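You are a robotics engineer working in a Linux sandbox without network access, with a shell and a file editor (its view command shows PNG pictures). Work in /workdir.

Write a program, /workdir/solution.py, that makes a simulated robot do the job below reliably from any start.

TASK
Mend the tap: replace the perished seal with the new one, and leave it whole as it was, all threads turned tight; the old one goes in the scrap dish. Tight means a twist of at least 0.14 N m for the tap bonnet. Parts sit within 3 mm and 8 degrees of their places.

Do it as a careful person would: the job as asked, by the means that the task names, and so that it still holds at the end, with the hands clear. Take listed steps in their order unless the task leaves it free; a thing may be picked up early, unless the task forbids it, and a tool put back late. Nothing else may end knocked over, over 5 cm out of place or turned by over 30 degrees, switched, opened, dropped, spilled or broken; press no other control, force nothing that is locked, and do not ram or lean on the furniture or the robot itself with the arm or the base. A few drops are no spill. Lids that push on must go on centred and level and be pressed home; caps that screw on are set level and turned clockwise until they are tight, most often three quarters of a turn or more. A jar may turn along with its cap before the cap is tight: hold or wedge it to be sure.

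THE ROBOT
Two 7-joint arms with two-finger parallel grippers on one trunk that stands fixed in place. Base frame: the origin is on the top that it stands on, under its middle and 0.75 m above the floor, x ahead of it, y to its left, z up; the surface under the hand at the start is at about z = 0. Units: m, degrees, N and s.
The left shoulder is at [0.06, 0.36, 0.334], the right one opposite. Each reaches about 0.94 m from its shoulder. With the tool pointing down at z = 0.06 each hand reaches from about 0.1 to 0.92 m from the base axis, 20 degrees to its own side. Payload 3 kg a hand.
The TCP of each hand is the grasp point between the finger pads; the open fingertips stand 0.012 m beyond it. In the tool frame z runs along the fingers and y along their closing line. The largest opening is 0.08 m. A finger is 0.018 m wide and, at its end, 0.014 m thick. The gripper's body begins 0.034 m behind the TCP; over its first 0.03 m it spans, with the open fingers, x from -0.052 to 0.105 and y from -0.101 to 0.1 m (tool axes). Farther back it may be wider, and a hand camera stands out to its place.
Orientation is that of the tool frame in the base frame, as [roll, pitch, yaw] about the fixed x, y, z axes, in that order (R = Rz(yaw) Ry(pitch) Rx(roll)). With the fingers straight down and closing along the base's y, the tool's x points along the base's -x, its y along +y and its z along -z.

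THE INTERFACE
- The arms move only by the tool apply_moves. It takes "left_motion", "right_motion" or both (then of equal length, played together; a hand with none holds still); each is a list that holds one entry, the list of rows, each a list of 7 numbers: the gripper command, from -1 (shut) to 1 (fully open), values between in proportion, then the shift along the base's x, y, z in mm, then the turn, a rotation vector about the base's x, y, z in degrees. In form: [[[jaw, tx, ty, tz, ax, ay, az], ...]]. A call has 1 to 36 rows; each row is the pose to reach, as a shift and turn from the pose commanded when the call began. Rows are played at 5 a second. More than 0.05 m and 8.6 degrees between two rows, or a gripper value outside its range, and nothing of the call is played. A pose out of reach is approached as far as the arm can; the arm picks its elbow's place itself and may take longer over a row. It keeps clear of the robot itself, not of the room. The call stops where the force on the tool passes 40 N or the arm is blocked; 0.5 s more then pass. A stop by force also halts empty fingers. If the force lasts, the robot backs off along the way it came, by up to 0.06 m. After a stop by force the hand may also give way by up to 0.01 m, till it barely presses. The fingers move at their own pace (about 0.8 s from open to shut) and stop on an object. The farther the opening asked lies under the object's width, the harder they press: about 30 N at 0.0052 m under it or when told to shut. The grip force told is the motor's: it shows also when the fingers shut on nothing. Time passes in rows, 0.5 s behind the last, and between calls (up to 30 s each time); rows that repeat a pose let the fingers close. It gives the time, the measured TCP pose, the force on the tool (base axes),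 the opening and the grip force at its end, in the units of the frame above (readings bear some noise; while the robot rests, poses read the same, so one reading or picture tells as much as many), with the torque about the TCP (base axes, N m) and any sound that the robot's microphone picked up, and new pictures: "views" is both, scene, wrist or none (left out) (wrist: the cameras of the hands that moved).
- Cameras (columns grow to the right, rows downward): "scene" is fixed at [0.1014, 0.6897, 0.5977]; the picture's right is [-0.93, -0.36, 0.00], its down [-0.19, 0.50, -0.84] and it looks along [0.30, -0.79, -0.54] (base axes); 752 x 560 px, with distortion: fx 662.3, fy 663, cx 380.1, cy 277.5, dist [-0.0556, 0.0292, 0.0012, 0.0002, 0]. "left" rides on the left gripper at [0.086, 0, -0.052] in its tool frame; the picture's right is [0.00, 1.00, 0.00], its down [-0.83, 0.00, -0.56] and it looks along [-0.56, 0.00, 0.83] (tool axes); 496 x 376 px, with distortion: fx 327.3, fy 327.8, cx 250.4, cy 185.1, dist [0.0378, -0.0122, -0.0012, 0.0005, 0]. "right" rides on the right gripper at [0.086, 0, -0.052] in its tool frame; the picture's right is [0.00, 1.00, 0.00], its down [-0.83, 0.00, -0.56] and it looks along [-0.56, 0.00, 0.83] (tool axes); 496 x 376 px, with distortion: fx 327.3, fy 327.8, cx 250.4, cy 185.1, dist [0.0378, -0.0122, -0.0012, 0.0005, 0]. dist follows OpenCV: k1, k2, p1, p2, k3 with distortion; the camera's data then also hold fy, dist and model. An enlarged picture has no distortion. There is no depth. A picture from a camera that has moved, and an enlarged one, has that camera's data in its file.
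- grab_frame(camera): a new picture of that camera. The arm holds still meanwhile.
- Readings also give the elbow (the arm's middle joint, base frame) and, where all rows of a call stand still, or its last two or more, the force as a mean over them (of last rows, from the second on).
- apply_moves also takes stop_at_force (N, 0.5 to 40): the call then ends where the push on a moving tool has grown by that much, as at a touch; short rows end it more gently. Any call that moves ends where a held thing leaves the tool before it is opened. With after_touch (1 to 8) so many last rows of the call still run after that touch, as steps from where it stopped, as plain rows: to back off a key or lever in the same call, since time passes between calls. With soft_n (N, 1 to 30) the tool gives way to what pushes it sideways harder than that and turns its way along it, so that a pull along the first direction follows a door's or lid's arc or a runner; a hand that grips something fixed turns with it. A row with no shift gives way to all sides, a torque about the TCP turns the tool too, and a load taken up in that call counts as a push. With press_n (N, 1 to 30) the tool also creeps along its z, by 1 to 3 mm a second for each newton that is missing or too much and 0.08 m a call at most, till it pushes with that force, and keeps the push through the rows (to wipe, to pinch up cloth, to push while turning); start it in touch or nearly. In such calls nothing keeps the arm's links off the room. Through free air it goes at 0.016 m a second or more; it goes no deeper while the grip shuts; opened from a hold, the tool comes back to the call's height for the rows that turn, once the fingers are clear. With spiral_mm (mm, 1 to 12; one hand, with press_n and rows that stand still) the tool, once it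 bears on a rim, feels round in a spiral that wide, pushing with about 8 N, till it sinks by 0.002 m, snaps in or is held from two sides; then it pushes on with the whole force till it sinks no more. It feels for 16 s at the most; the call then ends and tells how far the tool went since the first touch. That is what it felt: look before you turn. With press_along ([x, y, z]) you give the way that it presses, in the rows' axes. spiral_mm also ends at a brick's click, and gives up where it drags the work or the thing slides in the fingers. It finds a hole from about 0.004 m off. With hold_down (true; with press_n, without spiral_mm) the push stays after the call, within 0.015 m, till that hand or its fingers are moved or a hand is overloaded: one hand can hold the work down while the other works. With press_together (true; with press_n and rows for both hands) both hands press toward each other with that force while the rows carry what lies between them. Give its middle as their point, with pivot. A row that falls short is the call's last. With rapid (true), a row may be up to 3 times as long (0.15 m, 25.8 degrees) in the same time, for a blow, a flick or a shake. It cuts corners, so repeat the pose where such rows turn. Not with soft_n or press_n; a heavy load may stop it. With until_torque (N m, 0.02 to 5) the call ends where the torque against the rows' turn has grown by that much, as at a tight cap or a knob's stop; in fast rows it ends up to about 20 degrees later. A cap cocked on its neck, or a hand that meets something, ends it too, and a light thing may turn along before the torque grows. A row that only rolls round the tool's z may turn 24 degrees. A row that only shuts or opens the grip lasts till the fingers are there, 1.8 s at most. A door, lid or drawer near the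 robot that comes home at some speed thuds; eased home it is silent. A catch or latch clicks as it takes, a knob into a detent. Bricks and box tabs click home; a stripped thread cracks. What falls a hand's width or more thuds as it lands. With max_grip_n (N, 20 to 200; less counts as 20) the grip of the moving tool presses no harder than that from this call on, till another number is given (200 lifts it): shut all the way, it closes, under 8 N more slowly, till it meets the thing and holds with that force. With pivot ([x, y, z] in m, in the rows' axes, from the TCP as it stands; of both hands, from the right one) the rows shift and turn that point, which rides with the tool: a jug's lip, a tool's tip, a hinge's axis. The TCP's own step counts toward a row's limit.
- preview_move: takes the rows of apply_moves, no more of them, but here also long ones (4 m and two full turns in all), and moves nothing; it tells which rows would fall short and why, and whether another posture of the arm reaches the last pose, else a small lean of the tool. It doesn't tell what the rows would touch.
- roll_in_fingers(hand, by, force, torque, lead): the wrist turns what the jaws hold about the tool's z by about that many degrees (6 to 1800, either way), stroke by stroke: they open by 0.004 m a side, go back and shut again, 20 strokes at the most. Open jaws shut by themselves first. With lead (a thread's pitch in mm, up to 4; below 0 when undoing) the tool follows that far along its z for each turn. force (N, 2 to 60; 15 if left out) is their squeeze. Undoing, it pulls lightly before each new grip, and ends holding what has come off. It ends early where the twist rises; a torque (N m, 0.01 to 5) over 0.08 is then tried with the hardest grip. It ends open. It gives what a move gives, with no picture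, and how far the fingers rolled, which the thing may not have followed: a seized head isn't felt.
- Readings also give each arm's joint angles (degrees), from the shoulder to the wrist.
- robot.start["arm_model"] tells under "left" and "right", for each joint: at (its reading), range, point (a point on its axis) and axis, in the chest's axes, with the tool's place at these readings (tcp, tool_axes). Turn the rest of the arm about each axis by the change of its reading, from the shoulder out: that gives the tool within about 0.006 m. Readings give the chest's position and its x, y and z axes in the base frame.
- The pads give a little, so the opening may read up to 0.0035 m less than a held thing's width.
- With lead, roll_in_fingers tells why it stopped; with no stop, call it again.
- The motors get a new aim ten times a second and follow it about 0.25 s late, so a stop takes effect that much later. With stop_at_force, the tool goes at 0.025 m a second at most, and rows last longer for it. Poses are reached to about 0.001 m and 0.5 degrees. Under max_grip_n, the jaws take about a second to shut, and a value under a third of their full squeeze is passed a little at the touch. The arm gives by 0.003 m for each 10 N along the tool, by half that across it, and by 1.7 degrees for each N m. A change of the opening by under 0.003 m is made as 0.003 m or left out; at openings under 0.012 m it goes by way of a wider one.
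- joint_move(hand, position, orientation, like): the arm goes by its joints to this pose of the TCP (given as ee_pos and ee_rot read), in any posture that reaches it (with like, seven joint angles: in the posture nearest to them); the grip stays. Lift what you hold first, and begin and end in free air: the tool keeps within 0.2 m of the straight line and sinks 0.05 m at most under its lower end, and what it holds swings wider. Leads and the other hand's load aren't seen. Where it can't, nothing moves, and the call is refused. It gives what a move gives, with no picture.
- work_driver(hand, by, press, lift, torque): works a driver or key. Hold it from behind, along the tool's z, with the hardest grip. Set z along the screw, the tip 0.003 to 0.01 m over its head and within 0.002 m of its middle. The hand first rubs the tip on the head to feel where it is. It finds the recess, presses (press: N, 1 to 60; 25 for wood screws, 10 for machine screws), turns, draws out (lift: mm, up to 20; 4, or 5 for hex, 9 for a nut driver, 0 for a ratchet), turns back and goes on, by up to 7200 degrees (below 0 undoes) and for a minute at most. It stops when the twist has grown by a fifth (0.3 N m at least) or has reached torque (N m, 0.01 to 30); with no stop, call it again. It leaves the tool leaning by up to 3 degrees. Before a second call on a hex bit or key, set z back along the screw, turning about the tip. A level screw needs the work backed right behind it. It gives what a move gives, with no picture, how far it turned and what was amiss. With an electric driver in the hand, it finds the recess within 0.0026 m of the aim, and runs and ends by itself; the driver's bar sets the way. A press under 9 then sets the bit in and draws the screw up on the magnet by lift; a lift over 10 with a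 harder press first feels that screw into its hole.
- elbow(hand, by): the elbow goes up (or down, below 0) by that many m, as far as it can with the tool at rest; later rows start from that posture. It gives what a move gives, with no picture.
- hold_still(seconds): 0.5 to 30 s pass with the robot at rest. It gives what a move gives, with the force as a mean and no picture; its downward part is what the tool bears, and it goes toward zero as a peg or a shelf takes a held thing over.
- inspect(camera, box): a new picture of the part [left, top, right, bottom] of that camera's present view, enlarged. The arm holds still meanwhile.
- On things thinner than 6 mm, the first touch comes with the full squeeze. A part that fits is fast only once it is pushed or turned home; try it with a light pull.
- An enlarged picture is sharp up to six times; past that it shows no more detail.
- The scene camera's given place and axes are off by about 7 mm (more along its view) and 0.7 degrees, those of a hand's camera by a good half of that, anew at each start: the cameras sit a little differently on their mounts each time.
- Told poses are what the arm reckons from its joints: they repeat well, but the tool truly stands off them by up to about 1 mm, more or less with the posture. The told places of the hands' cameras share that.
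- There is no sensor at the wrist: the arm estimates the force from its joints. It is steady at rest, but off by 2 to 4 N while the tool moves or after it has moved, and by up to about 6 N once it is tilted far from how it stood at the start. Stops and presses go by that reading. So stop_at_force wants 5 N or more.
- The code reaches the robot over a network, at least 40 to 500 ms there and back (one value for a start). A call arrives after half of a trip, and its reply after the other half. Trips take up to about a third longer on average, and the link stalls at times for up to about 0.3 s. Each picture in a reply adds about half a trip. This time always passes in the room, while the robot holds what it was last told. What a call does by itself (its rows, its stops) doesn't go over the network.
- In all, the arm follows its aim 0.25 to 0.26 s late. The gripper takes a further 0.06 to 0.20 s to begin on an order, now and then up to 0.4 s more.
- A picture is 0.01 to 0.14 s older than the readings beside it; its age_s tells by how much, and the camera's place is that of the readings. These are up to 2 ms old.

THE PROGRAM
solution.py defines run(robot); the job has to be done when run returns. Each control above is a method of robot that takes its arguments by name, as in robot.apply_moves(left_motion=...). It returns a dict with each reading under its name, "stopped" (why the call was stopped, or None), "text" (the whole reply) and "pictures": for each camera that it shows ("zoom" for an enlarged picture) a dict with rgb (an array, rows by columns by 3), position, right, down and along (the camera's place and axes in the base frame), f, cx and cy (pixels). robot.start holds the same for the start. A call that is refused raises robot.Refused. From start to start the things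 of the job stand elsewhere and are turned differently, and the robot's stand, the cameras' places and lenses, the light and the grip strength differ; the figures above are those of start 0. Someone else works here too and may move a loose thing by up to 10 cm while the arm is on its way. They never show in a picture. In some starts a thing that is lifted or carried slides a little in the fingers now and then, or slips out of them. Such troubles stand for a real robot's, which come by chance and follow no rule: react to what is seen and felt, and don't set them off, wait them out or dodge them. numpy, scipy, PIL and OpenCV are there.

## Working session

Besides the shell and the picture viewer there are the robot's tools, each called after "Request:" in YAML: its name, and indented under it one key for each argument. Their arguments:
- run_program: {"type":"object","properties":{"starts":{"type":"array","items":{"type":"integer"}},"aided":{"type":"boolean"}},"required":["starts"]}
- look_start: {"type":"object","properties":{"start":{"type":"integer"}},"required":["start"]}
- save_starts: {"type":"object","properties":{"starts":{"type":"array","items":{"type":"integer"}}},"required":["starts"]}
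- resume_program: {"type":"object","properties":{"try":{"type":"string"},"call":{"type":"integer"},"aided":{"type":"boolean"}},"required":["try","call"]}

Start 0 reads:
time: 0.0
left_ee_pos: [0.5332, 0.201, 0.3751]
left_ee_rot: [-180.0, 0.0, -180.0]
left_ft_force: [0.0, 0.0, 0.0]
left_wrist_torque: [0.0, 0.0, 0.0]
left_opening: 0.08
left_grasp_force: 0.0
left_joint angles: [12.8, -10.1, 5.5, 123.5, 1.0, 66.6, 17.8]
left_elbow: [0.0831, 0.3468, 0.6601]
right_ee_pos: [0.5096, -0.227, 0.3268]
right_ee_rot: [-179.9, 0.0, 180.0]
right_ft_force: [0.0, 0.0, 0.0]
right_wrist_torque: [0.0, 0.0, 0.0]
right_opening: 0.08
right_grasp_force: 0.1
right_joint angles: [10.4, -13.0, 5.9, 133.9, 1.4, 59.2, 15.4]
right_elbow: [0.0671, -0.35, 0.6599]
chest position: [0.0001, 0.0, 0.334]
chest axes: [[1.0, 0.0, 0.0], [0.0, 1.0, 0.0], [0.0, 0.0, 1.0]]
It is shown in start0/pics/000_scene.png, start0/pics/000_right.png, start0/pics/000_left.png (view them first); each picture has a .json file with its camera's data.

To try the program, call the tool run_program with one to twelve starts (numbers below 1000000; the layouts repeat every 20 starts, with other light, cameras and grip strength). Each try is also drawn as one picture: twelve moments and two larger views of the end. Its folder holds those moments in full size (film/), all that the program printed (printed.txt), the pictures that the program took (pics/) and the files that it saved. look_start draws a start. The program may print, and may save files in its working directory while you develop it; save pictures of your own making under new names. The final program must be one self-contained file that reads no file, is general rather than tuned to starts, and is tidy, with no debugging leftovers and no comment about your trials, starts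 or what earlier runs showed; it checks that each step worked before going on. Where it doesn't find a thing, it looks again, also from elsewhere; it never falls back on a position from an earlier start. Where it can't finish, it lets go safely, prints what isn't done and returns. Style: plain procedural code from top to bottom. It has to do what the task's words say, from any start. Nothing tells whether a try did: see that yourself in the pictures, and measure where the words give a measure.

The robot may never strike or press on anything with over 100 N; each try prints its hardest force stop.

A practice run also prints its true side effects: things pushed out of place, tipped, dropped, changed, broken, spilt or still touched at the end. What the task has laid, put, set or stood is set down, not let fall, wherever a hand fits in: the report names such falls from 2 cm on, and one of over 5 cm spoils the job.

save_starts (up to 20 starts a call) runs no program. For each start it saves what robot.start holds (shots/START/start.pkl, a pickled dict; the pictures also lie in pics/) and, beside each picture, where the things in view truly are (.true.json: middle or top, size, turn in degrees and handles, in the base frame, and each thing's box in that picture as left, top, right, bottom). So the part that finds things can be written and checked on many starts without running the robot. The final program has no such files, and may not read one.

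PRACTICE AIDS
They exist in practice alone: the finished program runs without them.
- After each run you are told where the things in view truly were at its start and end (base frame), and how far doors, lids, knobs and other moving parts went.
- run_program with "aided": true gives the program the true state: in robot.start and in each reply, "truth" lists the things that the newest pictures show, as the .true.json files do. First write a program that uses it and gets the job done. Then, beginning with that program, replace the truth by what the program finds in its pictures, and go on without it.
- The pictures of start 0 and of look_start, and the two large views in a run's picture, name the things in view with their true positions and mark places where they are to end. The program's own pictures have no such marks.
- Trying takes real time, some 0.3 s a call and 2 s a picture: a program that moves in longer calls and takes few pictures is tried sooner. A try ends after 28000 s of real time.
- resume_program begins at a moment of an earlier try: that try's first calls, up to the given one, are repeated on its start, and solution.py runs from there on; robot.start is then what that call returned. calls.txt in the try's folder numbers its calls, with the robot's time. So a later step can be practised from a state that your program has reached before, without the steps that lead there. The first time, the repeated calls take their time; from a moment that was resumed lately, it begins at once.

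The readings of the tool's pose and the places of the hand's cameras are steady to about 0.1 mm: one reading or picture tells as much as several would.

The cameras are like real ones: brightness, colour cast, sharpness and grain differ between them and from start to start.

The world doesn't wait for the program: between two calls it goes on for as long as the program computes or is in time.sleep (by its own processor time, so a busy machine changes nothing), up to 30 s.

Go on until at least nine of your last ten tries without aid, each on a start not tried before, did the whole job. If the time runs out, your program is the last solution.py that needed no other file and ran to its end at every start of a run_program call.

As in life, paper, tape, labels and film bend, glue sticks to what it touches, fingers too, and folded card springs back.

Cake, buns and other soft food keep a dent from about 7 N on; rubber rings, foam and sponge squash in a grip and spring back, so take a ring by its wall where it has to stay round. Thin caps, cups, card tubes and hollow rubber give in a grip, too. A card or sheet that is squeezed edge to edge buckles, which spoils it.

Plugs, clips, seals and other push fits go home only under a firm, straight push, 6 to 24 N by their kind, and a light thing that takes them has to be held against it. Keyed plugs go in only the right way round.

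```bash
cd /workdir; ls -laR . | head -50; cat start0/pics/*.json; nproc; free -g; python3 -c "import cv2, scipy, numpy; print(cv2.__version__, scipy.__version__, numpy.__version__)"
```

```text
.:
total 16
drwxr-xr-x  4 agent agent 4096 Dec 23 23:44 .
drwxr-xr-x 22 root  root  4096 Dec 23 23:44 ..
drwxr-xr-x  2 agent agent 4096 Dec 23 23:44 pics
drwxr-xr-x  3 agent agent 4096 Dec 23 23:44 start0

./pics:
total 8
drwxr-xr-x 2 agent agent 4096 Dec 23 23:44 .
drwxr-xr-x 4 agent agent 4096 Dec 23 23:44 ..

./start0:
total 12
drwxr-xr-x 3 agent agent 4096 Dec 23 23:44 .
drwxr-xr-x 4 agent agent 4096 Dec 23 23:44 ..
drwxr-xr-x 2 agent agent 4096 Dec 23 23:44 pics

./start0/pics:
total 1024
drwxr-xr-x 2 agent agent   4096 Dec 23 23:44 .
drwxr-xr-x 3 agent agent   4096 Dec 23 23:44 ..
-rw-r--r-- 1 agent agent    271 Jan  1  1970 000_left.json
-rw-r--r-- 1 agent agent 236811 Jan  1  1970 000_left.png
-rw-r--r-- 1 agent agent    275 Jan  1  1970 000_right.json
-rw-r--r-- 1 agent agent 267570 Jan  1  1970 000_right.png
-rw-r--r-- 1 agent agent    276 Jan  1  1970 000_scene.json
-rw-r--r-- 1 agent agent 516727 Jan  1  1970 000_scene.png
{"position": [0.447, 0.2005, 0.4274], "right": [-0.0018, 1.0, -0.0001], "down": [0.8278, 0.0015, 0.561], "along": [0.561, 0.001, -0.8278], "f": 327.3, "cx": 250.4, "cy": 185.1, "fy": 327.8, "dist": [0.0378, -0.0122, -0.0012, 0.0005, 0], "model": "radial", "age_s": 0.027}{"position": [0.4224, -0.2273, 0.3805], "right": [-0.001, 1.0, -0.0031], "down": [0.8281, 0.0026, 0.5606], "along": [0.5606, -0.002, -0.8281], "f": 327.3, "cx": 250.4, "cy": 185.1, "fy": 327.8, "dist": [0.0378, -0.0122, -0.0012, 0.0005, 0], "model": "radial", "age_s": 0.019}{"position": [0.1014, 0.6897, 0.5977], "right": [-0.9337, -0.3581, 0.0], "down": [-0.193, 0.5031, -0.8424], "along":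 [0.3017, -0.7865, -0.5388], "f": 662.3, "cx": 380.1, "cy": 277.5, "fy": 663.0, "dist": [-0.0556, 0.0292, 0.0012, 0.0002, 0], "model": "radial", "age_s": 0.087}2
               total        used        free      shared  buff/cache   available
Mem:               3           0           3           0           0           3
Swap:              0           0           0
4.12.0 1.16.1 2.3.5
```

View /workdir/start0/pics/000_scene.png

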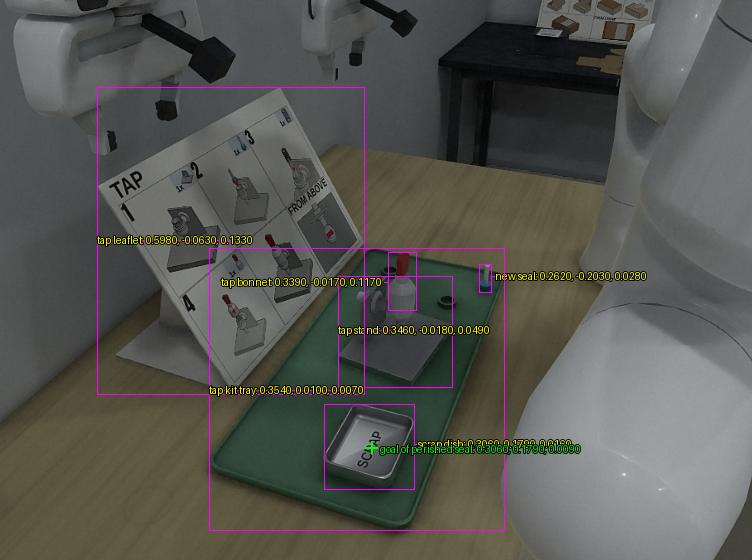

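View /workdir/start0/pics/000_right.png

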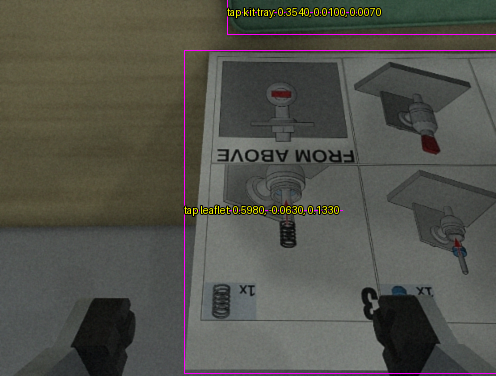

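View /workdir/start0/pics/000_left.png

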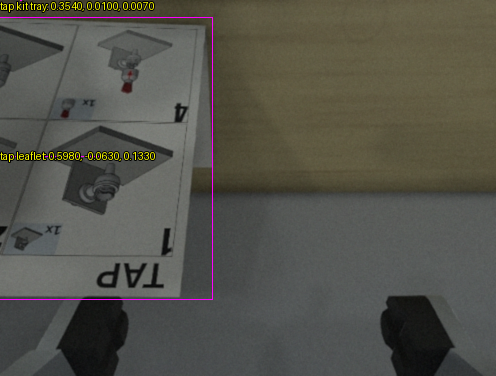

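Request:
save_starts:
  starts: [0,1,2,3,4,5,6,7,8,9,10,11,12,13,14,15,16,17,18,19]

```text
shots/0: start.pkl, pics/000_scene.true.json, pics/000_right.true.json, pics/000_left.true.json
shots/1: start.pkl, pics/000_scene.true.json, pics/000_right.true.json, pics/000_left.true.json
shots/2: start.pkl, pics/000_scene.true.json, pics/000_right.true.json, pics/000_left.true.json
shots/3: start.pkl, pics/000_scene.true.json, pics/000_right.true.json, pics/000_left.true.json
shots/4: start.pkl, pics/000_scene.true.json, pics/000_right.true.json, pics/000_left.true.json
shots/5: start.pkl, pics/000_scene.true.json, pics/000_right.true.json, pics/000_left.true.json
shots/6: start.pkl, pics/000_scene.true.json, pics/000_right.true.json, pics/000_left.true.json
shots/7: start.pkl, pics/000_scene.true.json, pics/000_right.true.json, pics/000_left.true.json
shots/8: start.pkl, pics/000_scene.true.json, pics/000_right.true.json, pics/000_left.true.json
shots/9: start.pkl, pics/000_scene.true.json, pics/000_right.true.json, pics/000_left.true.json
shots/10: start.pkl, pics/000_scene.true.json, pics/000_right.true.json, pics/000_left.true.json
shots/11: start.pkl, pics/000_scene.true.json, pics/000_right.true.json, pics/000_left.true.json
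shots/12: start.pkl, pics/000_scene.true.json, pics/000_right.true.json, pics/000_left.true.json
shots/13: start.pkl, pics/000_scene.true.json, pics/000_right.true.json, pics/000_left.true.json
shots/14: start.pkl, pics/000_scene.true.json, pics/000_right.true.json, pics/000_left.true.json
shots/15: start.pkl, pics/000_scene.true.json, pics/000_right.true.json, pics/000_left.true.json
shots/16: start.pkl, pics/000_scene.true.json, pics/000_right.true.json, pics/000_left.true.json
shots/17: start.pkl, pics/000_scene.true.json, pics/000_right.true.json, pics/000_left.true.json
shots/18: start.pkl, pics/000_scene.true.json, pics/000_right.true.json, pics/000_left.true.json
shots/19: start.pkl, pics/000_scene.true.json, pics/000_right.true.json, pics/000_left.true.json
```

```bash
cd /workdir; ls shots/0 shots/0/pics; cat shots/0/pics/000_scene.true.json; echo; python3 -c "
import pickle
d=pickle.load(open('shots/0/start.pkl','rb'))
for k,v in d.items():
    if k=='pictures':
        for c,p in v.items(): print(c,{a:(b if a!='rgb' else b.shape) for a,b in p.items()})
    else: print(k,repr(v))
"
```

```text
shots/0:
pics
start.pkl

shots/0/pics:
000_left.json
000_left.png
000_left.true.json
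000_right.json
000_right.png
000_right.true.json
000_scene.json
000_scene.png
000_scene.true.json
{"time_s": 0.0, "things": [{"name": "tap stand", "centre": [0.346, -0.018, 0.049], "size": [0.14, 0.115, 0.088], "yaw": -97.0, "tilt": 0, "foot_top_z": [0.005, 0.093], "box": [338, 276, 452, 387]}, {"name": "new seal", "centre": [0.262, -0.203, 0.028], "size": [0.02, 0.02, 0.046], "yaw": -134.0, "tilt": 0, "foot_top_z": [0.005, 0.051], "box": [479, 264, 491, 292]}, {"name": "tap bonnet", "centre": [0.339, -0.017, 0.117], "size": [0.036, 0.036, 0.072], "yaw": -97.0, "tilt": 0, "foot_top_z": [0.081, 0.153], "box": [388, 252, 416, 310]}, {"name": "tap scrap", "top": [0.306, 0.179, 0.009], "size": [0.094, 0.074], "yaw": -89.0}, {"name": "tap leaflet", "centre": [0.598, -0.063, 0.133], "size": [0.42, 0.193, 0.265], "yaw": -91.0, "tilt": 0, "foot_top_z": [0.0, 0.265], "box": [97, 87, 364, 394]}, {"name": "tap kit tray", "centre": [0.354, 0.01, 0.007], "size": [0.52, 0.24, 0.015], "yaw": -89.0, "tilt": 0, "foot_top_z": [0.0, 0.015], "box": [209, 248, 504, 530]}, {"name": "scrap dish", "centre": [0.306, 0.179, 0.016], "size": [0.1, 0.08, 0.022], "yaw": -89.0, "tilt": 0, "foot_top_z": [0.005, 0.027], "box": [324, 404, 414, 489]}]}
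stopped None
text 'time: 0.0\nleft_ee_pos: [0.5332, 0.201, 0.3751]\nleft_ee_rot: [-180.0, 0.0, -180.0]\nleft_ft_force: [0.0, 0.0, 0.0]\nleft_wrist_torque: [0.0, 0.0, 0.0]\nleft_opening: 0.08\nleft_grasp_force: 0.0\nleft_joint angles: [12.8, -10.1, 5.5, 123.5, 1.0, 66.6, 17.8]\nleft_elbow: [0.0831, 0.3468, 0.6601]\nright_ee_pos: [0.5096, -0.227, 0.3268]\nright_ee_rot: [-179.9, 0.0, 180.0]\nright_ft_force: [0.0, 0.0, 0.0]\nright_wrist_torque: [0.0, 0.0, 0.0]\nright_opening: 0.08\nright_grasp_force: 0.1\nright_joint angles: [10.4, -13.0, 5.9, 133.9, 1.4, 59.2, 15.4]\nright_elbow: [0.0671, -0.35, 0.6599]\nchest position: [0.0001, 0.0, 0.334]\nchest axes: [[1.0, 0.0, 0.0], [0.0, 1.0, 0.0], [0.0, 0.0, 1.0]]'
time 0.0
left_ee_pos [0.5332, 0.201, 0.3751]
left_ee_rot [-180.0, 0.0, -180.0]
left_ft_force [0.0, 0.0, 0.0]
left_wrist_torque [0.0, 0.0, 0.0]
left_opening 0.08
left_grasp_force 0.0
left_joint angles [12.8, -10.1, 5.5, 123.5, 1.0, 66.6, 17.8]
left_elbow [0.0831, 0.3468, 0.6601]
right_ee_pos [0.5096, -0.227, 0.3268]
right_ee_rot [-179.9, 0.0, 180.0]
right_ft_force [0.0, 0.0, 0.0]
right_wrist_torque [0.0, 0.0, 0.0]
right_opening 0.08
right_grasp_force 0.1
right_joint angles [10.4, -13.0, 5.9, 133.9, 1.4, 59.2, 15.4]
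right_elbow [0.0671, -0.35, 0.6599]
chest position [0.0001, 0.0, 0.334]
chest axes [[1.0, 0.0, 0.0], [0.0, 1.0, 0.0], [0.0, 0.0, 1.0]]
scene {'position': array([0.1014, 0.6897, 0.5977]), 'right': array([-0.9337, -0.3581,  0.    ]), 'down': array([-0.193 ,  0.5031, -0.8424]), 'along': array([ 0.3017, -0.7865, -0.5388]), 'f': 662.3, 'cx': 380.1, 'cy': 277.5, 'fy': 663.0, 'dist': array([-0.0556,  0.0292,  0.0012,  0.0002,  0.    ]), 'model': 'radial', 'age_s': 0.087, 'rgb': (560, 752, 3)}
right {'position': array([ 0.4224, -0.2273,  0.3805]), 'right': array([-0.001 ,  1.    , -0.0031]), 'down': array([0.8281, 0.0026, 0.5606]), 'along': array([ 0.5606, -0.002 , -0.8281]), 'f': 327.3, 'cx': 250.4, 'cy': 185.1, 'fy': 327.8, 'dist': array([ 0.0378, -0.0122, -0.0012,  0.0005,  0.    ]), 'model': 'radial', 'age_s': 0.019, 'rgb': (376, 496, 3)}
left {'position': array([0.447 , 0.2005, 0.4274]), 'right': array([-1.8e-03,  1.0e+00, -1.0e-04]), 'down': array([0.8278, 0.0015, 0.561 ]), 'along': array([ 0.561 ,  0.001 , -0.8278]), 'f': 327.3, 'cx': 250.4, 'cy': 185.1, 'fy': 327.8, 'dist': array([ 0.0378, -0.0122, -0.0012,  0.0005,  0.    ]), 'model': 'radial', 'age_s': 0.027, 'rgb': (376, 496, 3)}
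arm_model {'left': {'at': [12.75, -10.07, 5.5, 123.51, 1.03, 66.55, 17.8], 'range': [[-164.0, 164.0], [-99.0, 99.0], [-164.0, 164.0], [6.0, 174.0], [-164.0, 164.0], [-33.0, 179.0], [-209.0, 119.0]], 'point': [[0.06, 0.36, 0.0], [0.06, 0.36, 0.0], [0.0061, 0.3722, 0.3112], [0.0832, 0.3466, 0.3255], [0.4495, 0.2278, 0.2481], [0.4495, 0.2278, 0.2481], [0.5333, 0.2011, 0.1411]], 'axis': [[0.0, 0.0, -1.0], [0.2207, 0.9753, 0.0], [0.1705, -0.0386, -0.9846], [0.3117, 0.95, 0.0167], [-0.8735, 0.2796, 0.3985], [0.3049, 0.9524, 0.0002], [0.0006, -0.0004, 1.0]], 'slides': [False, False, False, False, False, False, False], 'tcp': [0.5332, 0.2011, 0.0411], 'tool_axes': [[-1.0, -0.0008, 0.0006], [-0.0008, 1.0, 0.0004], [-0.0006, 0.0004, -1.0]]}, 'right': {'at': [10.37, -13.04, 5.88, 133.89, 1.39, 59.18, 15.38], 'range': [[-164.0, 164.0], [-99.0, 99.0], [-164.0, 164.0], [6.0, 174.0], [-164.0, 164.0], [-33.0, 179.0], [-209.0, 119.0]], 'point': [[0.06, -0.36, 0.0], [0.06, -0.36, 0.0], [-0.0102, -0.3728, 0.3079], [0.067, -0.3501, 0.3264], [0.425, -0.2498, 0.2], [0.425, -0.2498, 0.2], [0.5098, -0.2268, 0.0929]], 'axis': [[0.0, 0.0, 1.0], [-0.18, 0.9837, 0.0], [-0.222, -0.0406, 0.9742], [-0.2772, 0.9605, -0.0231], [0.8277, 0.2265, -0.5135], [-0.2653, 0.9642, -0.0023], [-0.0008, -0.0026, -1.0]], 'slides': [False, False, False, False, False, False, False], 'tcp': [0.5097, -0.227, -0.0071], 'tool_axes': [[-1.0, -0.0001, 0.0008], [-0.0001, 1.0, -0.0026], [-0.0008, -0.0026, -1.0]]}}
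```

```bash
cd /workdir; python3 -c "
import json,pickle
for s in range(20):
    d=pickle.load(open(f'shots/{s}/start.pkl','rb'))
    print('==',s,d['left_ee_pos'],d['left_ee_rot'],d['right_ee_pos'],d['right_ee_rot'],d['pictures']['scene']['position'],d['pictures']['scene']['along'],d['chest position'], d['pictures']['left']['f'])
    seen={}
    for c in ['scene','left','right']:
        for t in json.load(open(f'shots/{s}/pics/000_{c}.true.json'))['things']:
            seen.setdefault(t['name'],t)
    for n,t in seen.items():
        if n!='tap scrap': print('   ',n,t.get('centre',t.get('top')),t['size'],t['yaw'],t.get('foot_top_z'))
"
python3 -c "
import cv2,numpy as np
for k in range(0,20,4):
    ims=[cv2.imread(f'/workdir/shots/{s}/pics/000_scene.png') for s in range(k,k+4)]
    cv2.imwrite(f'/workdir/pics/m{k}.png',np.vstack([np.hstack(ims[:2]),np.hstack(ims[2:])]))
"
```

```text
== 0 [0.5332, 0.201, 0.3751] [-180.0, 0.0, -180.0] [0.5096, -0.227, 0.3268] [-179.9, 0.0, 180.0] [0.1014 0.6897 0.5977] [ 0.3017 -0.7865 -0.5388] [0.0001, 0.0, 0.334] 327.3
    tap stand [0.346, -0.018, 0.049] [0.14, 0.115, 0.088] -97.0 [0.005, 0.093]
    new seal [0.262, -0.203, 0.028] [0.02, 0.02, 0.046] -134.0 [0.005, 0.051]
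    tap bonnet [0.339, -0.017, 0.117] [0.036, 0.036, 0.072] -97.0 [0.081, 0.153]
    tap leaflet [0.598, -0.063, 0.133] [0.42, 0.193, 0.265] -91.0 [0.0, 0.265]
    tap kit tray [0.354, 0.01, 0.007] [0.52, 0.24, 0.015] -89.0 [0.0, 0.015]
    scrap dish [0.306, 0.179, 0.016] [0.1, 0.08, 0.022] -89.0 [0.005, 0.027]
== 1 [0.4977, 0.2685, 0.3341] [180.0, 0.0, 180.0] [0.4651, -0.1384, 0.3393] [180.0, 0.0, -180.0] [ 0.005  -0.3067  0.83  ] [ 0.3033  0.4982 -0.8123] [-0.0002, -0.0, 0.334] 327.3
    tap stand [0.317, 0.051, 0.049] [0.14, 0.115, 0.088] -86.0 [0.005, 0.093]
    new seal [0.255, -0.139, 0.028] [0.02, 0.02, 0.046] 76.0 [0.005, 0.051]
    tap bonnet [0.309, 0.05, 0.117] [0.036, 0.036, 0.072] -86.0 [0.081, 0.153]
    tap leaflet [0.571, 0.03, 0.133] [0.42, 0.193, 0.265] -93.0 [0.0, 0.265]
    scrap dish [0.261, 0.265, 0.016] [0.1, 0.08, 0.022] -88.0 [0.005, 0.027]
    tap kit tray [0.311, 0.097, 0.007] [0.52, 0.24, 0.015] -88.0 [0.0, 0.015]
== 2 [0.5404, 0.1465, 0.2976] [-179.9, 0.0, -179.9] [0.5563, -0.3078, 0.2735] [179.9, 0.0, -179.9] [-0.0892  0.0012  0.8895] [ 0.5008  0.0088 -0.8655] [0.0, 0.0, 0.3341] 327.3
    tap stand [0.251, -0.014, 0.049] [0.14, 0.115, 0.088] -77.0 [0.005, 0.093]
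    new seal [0.198, -0.262, 0.028] [0.02, 0.02, 0.046] 49.0 [0.005, 0.051]
    tap bonnet [0.243, -0.016, 0.117] [0.036, 0.036, 0.072] -77.0 [0.081, 0.153]
    tap leaflet [0.525, -0.027, 0.133] [0.42, 0.193, 0.265] -92.0 [0.0, 0.265]
== 3 [0.4954, 0.238, 0.2722] [-180.0, 0.1, -179.9] [0.4827, -0.1882, 0.2776] [180.0, 0.0, -180.0] [-0.0109  0.1947  0.9647] [ 0.2258 -0.2487 -0.9419] [-0.0002, -0.0001, 0.334] 327.3
    tap stand [0.234, 0.003, 0.049] [0.14, 0.115, 0.088] -99.0 [0.005, 0.093]
    new seal [0.156, -0.141, 0.028] [0.02, 0.02, 0.046] -98.0 [0.005, 0.051]
    tap bonnet [0.227, 0.004, 0.117] [0.036, 0.036, 0.072] -99.0 [0.081, 0.153]
    tap leaflet [0.523, 0.041, 0.133] [0.42, 0.193, 0.265] -89.0 [0.0, 0.265]
    scrap dish [0.192, 0.2, 0.016] [0.1, 0.08, 0.022] -89.0 [0.005, 0.027]
    tap kit tray [0.241, 0.031, 0.007] [0.52, 0.24, 0.015] -89.0 [0.0, 0.015]
== 4 [0.6121, 0.1859, 0.2887] [179.9, 0.0, -180.0] [0.4734, -0.3552, 0.3015] [-180.0, 0.0, -179.8] [-0.0668  0.3012  0.9085] [ 0.3245 -0.493  -0.8073] [0.0, -0.0001, 0.334] 327.3
    tap stand [0.379, -0.061, 0.049] [0.14, 0.115, 0.088] -75.0 [0.005, 0.093]
    new seal [0.204, -0.172, 0.023] [0.02, 0.02, 0.046] 28.0 [0.0, 0.046]
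    tap bonnet [0.372, -0.063, 0.117] [0.036, 0.036, 0.072] -75.0 [0.081, 0.153]
    tap leaflet [0.617, -0.231, 0.133] [0.42, 0.193, 0.265] -88.0 [0.0, 0.265]
    scrap dish [0.31, 0.126, 0.016] [0.1, 0.08, 0.022] -88.0 [0.005, 0.027]
    tap kit tray [0.361, -0.042, 0.007] [0.52, 0.24, 0.015] -88.0 [0.0, 0.015]
== 5 [0.6268, 0.2632, 0.2986] [-180.0, -0.1, 179.9] [0.5731, -0.2235, 0.3764] [-180.0, 0.0, -180.0] [-0.1623 -0.3962  0.8266] [ 0.4706  0.5564 -0.6848] [-0.0, 0.0002, 0.334] 327.3
    tap stand [0.333, -0.021, 0.049] [0.14, 0.115, 0.088] -105.0 [0.005, 0.093]
    new seal [0.188, -0.037, 0.023] [0.02, 0.02, 0.046] -108.0 [0.0, 0.046]
    tap bonnet [0.325, -0.019, 0.117] [0.036, 0.036, 0.072] -105.0 [0.081, 0.153]
    tap leaflet [0.577, 0.058, 0.133] [0.42, 0.193, 0.265] -91.0 [0.0, 0.265]
== 6 [0.577, 0.3817, 0.3352] [-180.0, 0.0, -180.0] [0.582, -0.1274, 0.3417] [180.0, 0.0, -180.0] [0.122  0.2029 1.013 ] [ 0.2248 -0.2663 -0.9373] [-0.0001, -0.0001, 0.3339] 327.3
    tap stand [0.394, 0.096, 0.049] [0.14, 0.115, 0.088] -77.0 [0.005, 0.093]
    new seal [0.293, -0.109, 0.028] [0.02, 0.02, 0.046] -154.0 [0.005, 0.051]
    tap bonnet [0.386, 0.095, 0.117] [0.036, 0.036, 0.072] -77.0 [0.081, 0.153]
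    tap leaflet [0.619, 0.017, 0.133] [0.42, 0.193, 0.265] -90.0 [0.0, 0.265]
    scrap dish [0.32, 0.255, 0.016] [0.1, 0.08, 0.022] -91.0 [0.005, 0.027]
== 7 [0.5199, 0.2198, 0.3027] [-180.0, 0.0, 180.0] [0.5528, -0.2892, 0.3043] [180.0, 0.0, 180.0] [ 0.0604 -0.6123  0.7894] [ 0.3698  0.5255 -0.7662] [0.0001, 0.0, 0.3341] 327.3
    tap stand [0.28, -0.03, 0.049] [0.14, 0.115, 0.088] -99.0 [0.005, 0.093]
    new seal [0.207, -0.131, 0.028] [0.02, 0.02, 0.046] 32.0 [0.005, 0.051]
    tap bonnet [0.273, -0.028, 0.117] [0.036, 0.036, 0.072] -99.0 [0.081, 0.153]
    tap leaflet [0.559, -0.076, 0.133] [0.42, 0.193, 0.265] -89.0 [0.0, 0.265]
    scrap dish [0.254, 0.147, 0.016] [0.1, 0.08, 0.022] -96.0 [0.005, 0.027]
== 8 [0.5776, 0.2373, 0.3793] [180.0, 0.0, 180.0] [0.5163, -0.2317, 0.3318] [180.0, 0.0, -180.0] [ 0.1571 -0.702   0.6898] [ 0.1863  0.7633 -0.6186] [0.0001, 0.0001, 0.334] 327.3
    tap stand [0.308, -0.007, 0.049] [0.14, 0.115, 0.088] -106.0 [0.005, 0.093]
    new seal [0.231, -0.213, 0.028] [0.02, 0.02, 0.046] -160.0 [0.005, 0.051]
    tap bonnet [0.301, -0.005, 0.117] [0.036, 0.036, 0.072] -106.0 [0.081, 0.153]
    tap leaflet [0.61, -0.038, 0.133] [0.42, 0.193, 0.265] -84.0 [0.0, 0.265]
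    tap kit tray [0.333, -0.032, 0.007] [0.52, 0.24, 0.015] -92.0 [0.0, 0.015]
== 9 [0.5119, 0.1867, 0.3447] [-180.0, 0.0, -179.9] [0.5435, -0.3413, 0.3052] [-179.9, 0.0, -179.9] [ 0.0975 -0.7405  0.6599] [ 0.3538  0.7857 -0.5074] [0.0001, -0.0, 0.334] 327.3
    tap stand [0.375, -0.043, 0.049] [0.14, 0.115, 0.088] -90.0 [0.005, 0.093]
    new seal [0.27, -0.087, 0.028] [0.02, 0.02, 0.046] 172.0 [0.005, 0.051]
    tap bonnet [0.367, -0.043, 0.117] [0.036, 0.036, 0.072] -90.0 [0.081, 0.153]
    tap leaflet [0.614, 0.015, 0.133] [0.42, 0.193, 0.265] -87.0 [0.0, 0.265]
    scrap dish [0.272, 0.107, 0.016] [0.1, 0.08, 0.022] -84.0 [0.005, 0.027]
== 10 [0.5403, 0.144, 0.2762] [180.0, -0.1, -179.8] [0.6063, -0.3256, 0.2975] [-180.0, -0.1, -180.0] [ 0.0611 -0.7214  0.6403] [ 0.4646  0.6954 -0.5483] [0.0003, 0.0, 0.3341] 327.3
    tap stand [0.373, -0.009, 0.049] [0.14, 0.115, 0.088] -85.0 [0.005, 0.093]
    new seal [0.339, -0.244, 0.028] [0.02, 0.02, 0.046] 11.0 [0.005, 0.051]
    tap bonnet [0.366, -0.009, 0.117] [0.036, 0.036, 0.072] -85.0 [0.081, 0.153]
    tap leaflet [0.621, 0.088, 0.133] [0.42, 0.193, 0.265] -87.0 [0.0, 0.265]
    scrap dish [0.298, 0.161, 0.016] [0.1, 0.08, 0.022] -89.0 [0.005, 0.027]
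    tap kit tray [0.345, -0.009, 0.007] [0.52, 0.24, 0.015] -89.0 [0.0, 0.015]
== 11 [0.536, 0.3667, 0.2722] [-180.0, 0.0, 180.0] [0.5783, -0.0322, 0.3146] [180.0, 0.0, -180.0] [ 0.0252 -0.0631  1.0127] [ 0.1583  0.0954 -0.9828] [-0.0, 0.0002, 0.3341] 327.3
    tap stand [0.321, 0.088, 0.049] [0.14, 0.115, 0.088] -103.0 [0.005, 0.093]
    new seal [0.193, -0.154, 0.028] [0.02, 0.02, 0.046] -178.0 [0.005, 0.051]
    tap bonnet [0.313, 0.09, 0.117] [0.036, 0.036, 0.072] -103.0 [0.081, 0.153]
    tap leaflet [0.551, 0.014, 0.133] [0.42, 0.193, 0.265] -86.0 [0.0, 0.265]
    scrap dish [0.257, 0.25, 0.016] [0.1, 0.08, 0.022] -91.0 [0.005, 0.027]
    tap kit tray [0.298, 0.079, 0.007] [0.52, 0.24, 0.015] -91.0 [0.0, 0.015]
== 12 [0.432, 0.365, 0.3462] [179.9, 0.0, -180.0] [0.5638, -0.0728, 0.2787] [-180.0, 0.0, 180.0] [ 0.1088 -0.5408  0.6327] [ 0.4055  0.722  -0.5606] [0.0, -0.0001, 0.3339] 327.3
    tap stand [0.322, 0.09, 0.049] [0.14, 0.115, 0.088] -82.0 [0.005, 0.093]
    new seal [0.218, 0.072, 0.028] [0.02, 0.02, 0.046] -75.0 [0.005, 0.051]
    tap bonnet [0.314, 0.089, 0.117] [0.036, 0.036, 0.072] -82.0 [0.081, 0.153]
    tap leaflet [0.564, 0.022, 0.133] [0.42, 0.193, 0.265] -91.0 [0.0, 0.265]
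    scrap dish [0.234, 0.253, 0.016] [0.1, 0.08, 0.022] -85.0 [0.005, 0.027]
    tap kit tray [0.295, 0.088, 0.007] [0.52, 0.24, 0.015] -85.0 [0.0, 0.015]
== 13 [0.569, 0.3779, 0.3707] [-180.0, 0.0, -180.0] [0.469, -0.1248, 0.3242] [-180.0, 0.0, 180.0] [-0.3555 -0.5187  0.3944] [ 0.6288  0.7361 -0.2503] [-0.0001, 0.0, 0.334] 327.3
    tap stand [0.226, 0.008, 0.049] [0.14, 0.115, 0.088] -82.0 [0.005, 0.093]
    new seal [0.147, -0.056, 0.028] [0.02, 0.02, 0.046] 56.0 [0.005, 0.051]
    tap bonnet [0.218, 0.007, 0.117] [0.036, 0.036, 0.072] -82.0 [0.081, 0.153]
    tap leaflet [0.507, 0.05, 0.133] [0.42, 0.193, 0.265] -88.0 [0.0, 0.265]
    tap kit tray [0.23, 0.023, 0.007] [0.52, 0.24, 0.015] -81.0 [0.0, 0.015]
== 14 [0.5503, 0.296, 0.3175] [-180.0, 0.0, -180.0] [0.5824, -0.0777, 0.2895] [-180.0, 0.0, 180.0] [-0.1056 -0.2299  0.8445] [ 0.5609  0.3476 -0.7514] [0.0001, -0.0001, 0.334] 327.3
    tap stand [0.314, 0.023, 0.049] [0.14, 0.115, 0.088] -103.0 [0.005, 0.093]
    new seal [0.203, 0.022, 0.023] [0.02, 0.02, 0.046] -122.0 [0.0, 0.046]
    tap bonnet [0.306, 0.024, 0.117] [0.036, 0.036, 0.072] -103.0 [0.081, 0.153]
    tap leaflet [0.607, 0.149, 0.133] [0.42, 0.193, 0.265] -97.0 [0.0, 0.265]
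    tap kit tray [0.338, 0.06, 0.007] [0.52, 0.24, 0.015] -90.0 [0.0, 0.015]
    scrap dish [0.293, 0.23, 0.016] [0.1, 0.08, 0.022] -90.0 [0.005, 0.027]
== 15 [0.486, 0.3767, 0.3704] [-180.0, 0.0, 180.0] [0.5332, -0.1705, 0.3069] [180.0, 0.0, -180.0] [0.0547 0.0016 1.0111] [ 0.2044  0.0579 -0.9772] [-0.0001, -0.0001, 0.3339] 327.3
    tap stand [0.323, 0.045, 0.049] [0.14, 0.115, 0.088] -98.0 [0.005, 0.093]
    new seal [0.255, -0.077, 0.028] [0.02, 0.02, 0.046] 142.0 [0.005, 0.051]
    tap bonnet [0.316, 0.046, 0.117] [0.036, 0.036, 0.072] -98.0 [0.081, 0.153]
    tap leaflet [0.578, 0.028, 0.133] [0.42, 0.193, 0.265] -89.0 [0.0, 0.265]
    tap kit tray [0.303, 0.032, 0.007] [0.52, 0.24, 0.015] -83.0 [0.0, 0.015]
== 16 [0.4588, 0.4905, 0.365] [180.0, 0.0, -180.0] [0.5507, 0.0984, 0.3354] [180.0, 0.0, 180.0] [-0.0698  0.7992  0.6835] [ 0.4619 -0.6633 -0.5887] [-0.0001, 0.0, 0.334] 327.3
    tap stand [0.343, 0.137, 0.049] [0.14, 0.115, 0.088] -88.0 [0.005, 0.093]
    new seal [0.246, 0.22, 0.028] [0.02, 0.02, 0.046] 104.0 [0.005, 0.051]
    tap bonnet [0.335, 0.137, 0.117] [0.036, 0.036, 0.072] -88.0 [0.081, 0.153]
    tap leaflet [0.609, 0.097, 0.133] [0.42, 0.193, 0.265] -94.0 [0.0, 0.265]
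    tap kit tray [0.335, 0.143, 0.007] [0.52, 0.24, 0.015] -84.0 [0.0, 0.015]
    scrap dish [0.273, 0.307, 0.016] [0.1, 0.08, 0.022] -84.0 [0.005, 0.027]
== 17 [0.4762, 0.3917, 0.2979] [180.0, 0.0, 180.0] [0.4814, -0.0624, 0.3756] [-180.0, 0.1, 180.0] [ 0.0535 -0.8287  0.869 ] [ 0.3158  0.7567 -0.5725] [-0.0001, -0.0001, 0.3339] 327.3
    tap stand [0.361, 0.079, 0.049] [0.14, 0.115, 0.088] -81.0 [0.005, 0.093]
    new seal [0.293, -0.038, 0.028] [0.02, 0.02, 0.046] -28.0 [0.005, 0.051]
    tap bonnet [0.354, 0.077, 0.117] [0.036, 0.036, 0.072] -81.0 [0.081, 0.153]
    tap leaflet [0.618, 0.01, 0.133] [0.42, 0.193, 0.265] -86.0 [0.0, 0.265]
    scrap dish [0.302, 0.226, 0.016] [0.1, 0.08, 0.022] -87.0 [0.005, 0.027]
    tap kit tray [0.357, 0.059, 0.007] [0.52, 0.24, 0.015] -87.0 [0.0, 0.015]
== 18 [0.536, 0.0622, 0.3704] [-180.0, 0.0, 180.0] [0.4462, -0.3509, 0.3407] [-179.9, 0.0, -179.8] [-0.0944  0.2726  0.8587] [ 0.4553 -0.401  -0.7949] [0.0, 0.0, 0.3339] 327.3
    tap stand [0.291, -0.137, 0.049] [0.14, 0.115, 0.088] -112.0 [0.005, 0.093]
    new seal [0.181, -0.093, 0.028] [0.02, 0.02, 0.046] 22.0 [0.005, 0.051]
    tap bonnet [0.284, -0.134, 0.117] [0.036, 0.036, 0.072] -112.0 [0.081, 0.153]
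    tap leaflet [0.514, -0.065, 0.133] [0.42, 0.193, 0.265] -91.0 [0.0, 0.265]
== 19 [0.5341, 0.1678, 0.3172] [180.0, 0.0, -180.0] [0.4645, -0.2426, 0.3386] [-180.0, 0.2, -180.0] [ 0.0733 -0.6357  0.6995] [ 0.2534  0.7627 -0.5951] [-0.0, 0.0001, 0.3341] 327.3
    tap stand [0.322, -0.045, 0.049] [0.14, 0.115, 0.088] -102.0 [0.005, 0.093]
    new seal [0.192, -0.042, 0.028] [0.02, 0.02, 0.046] 139.0 [0.005, 0.051]
    tap bonnet [0.315, -0.043, 0.117] [0.036, 0.036, 0.072] -102.0 [0.081, 0.153]
    tap leaflet [0.578, -0.043, 0.133] [0.42, 0.193, 0.265] -89.0 [0.0, 0.265]
    scrap dish [0.233, 0.155, 0.016] [0.1, 0.08, 0.022] -85.0 [0.005, 0.027]
    tap kit tray [0.293, -0.01, 0.007] [0.52, 0.24, 0.015] -85.0 [0.0, 0.015]
```

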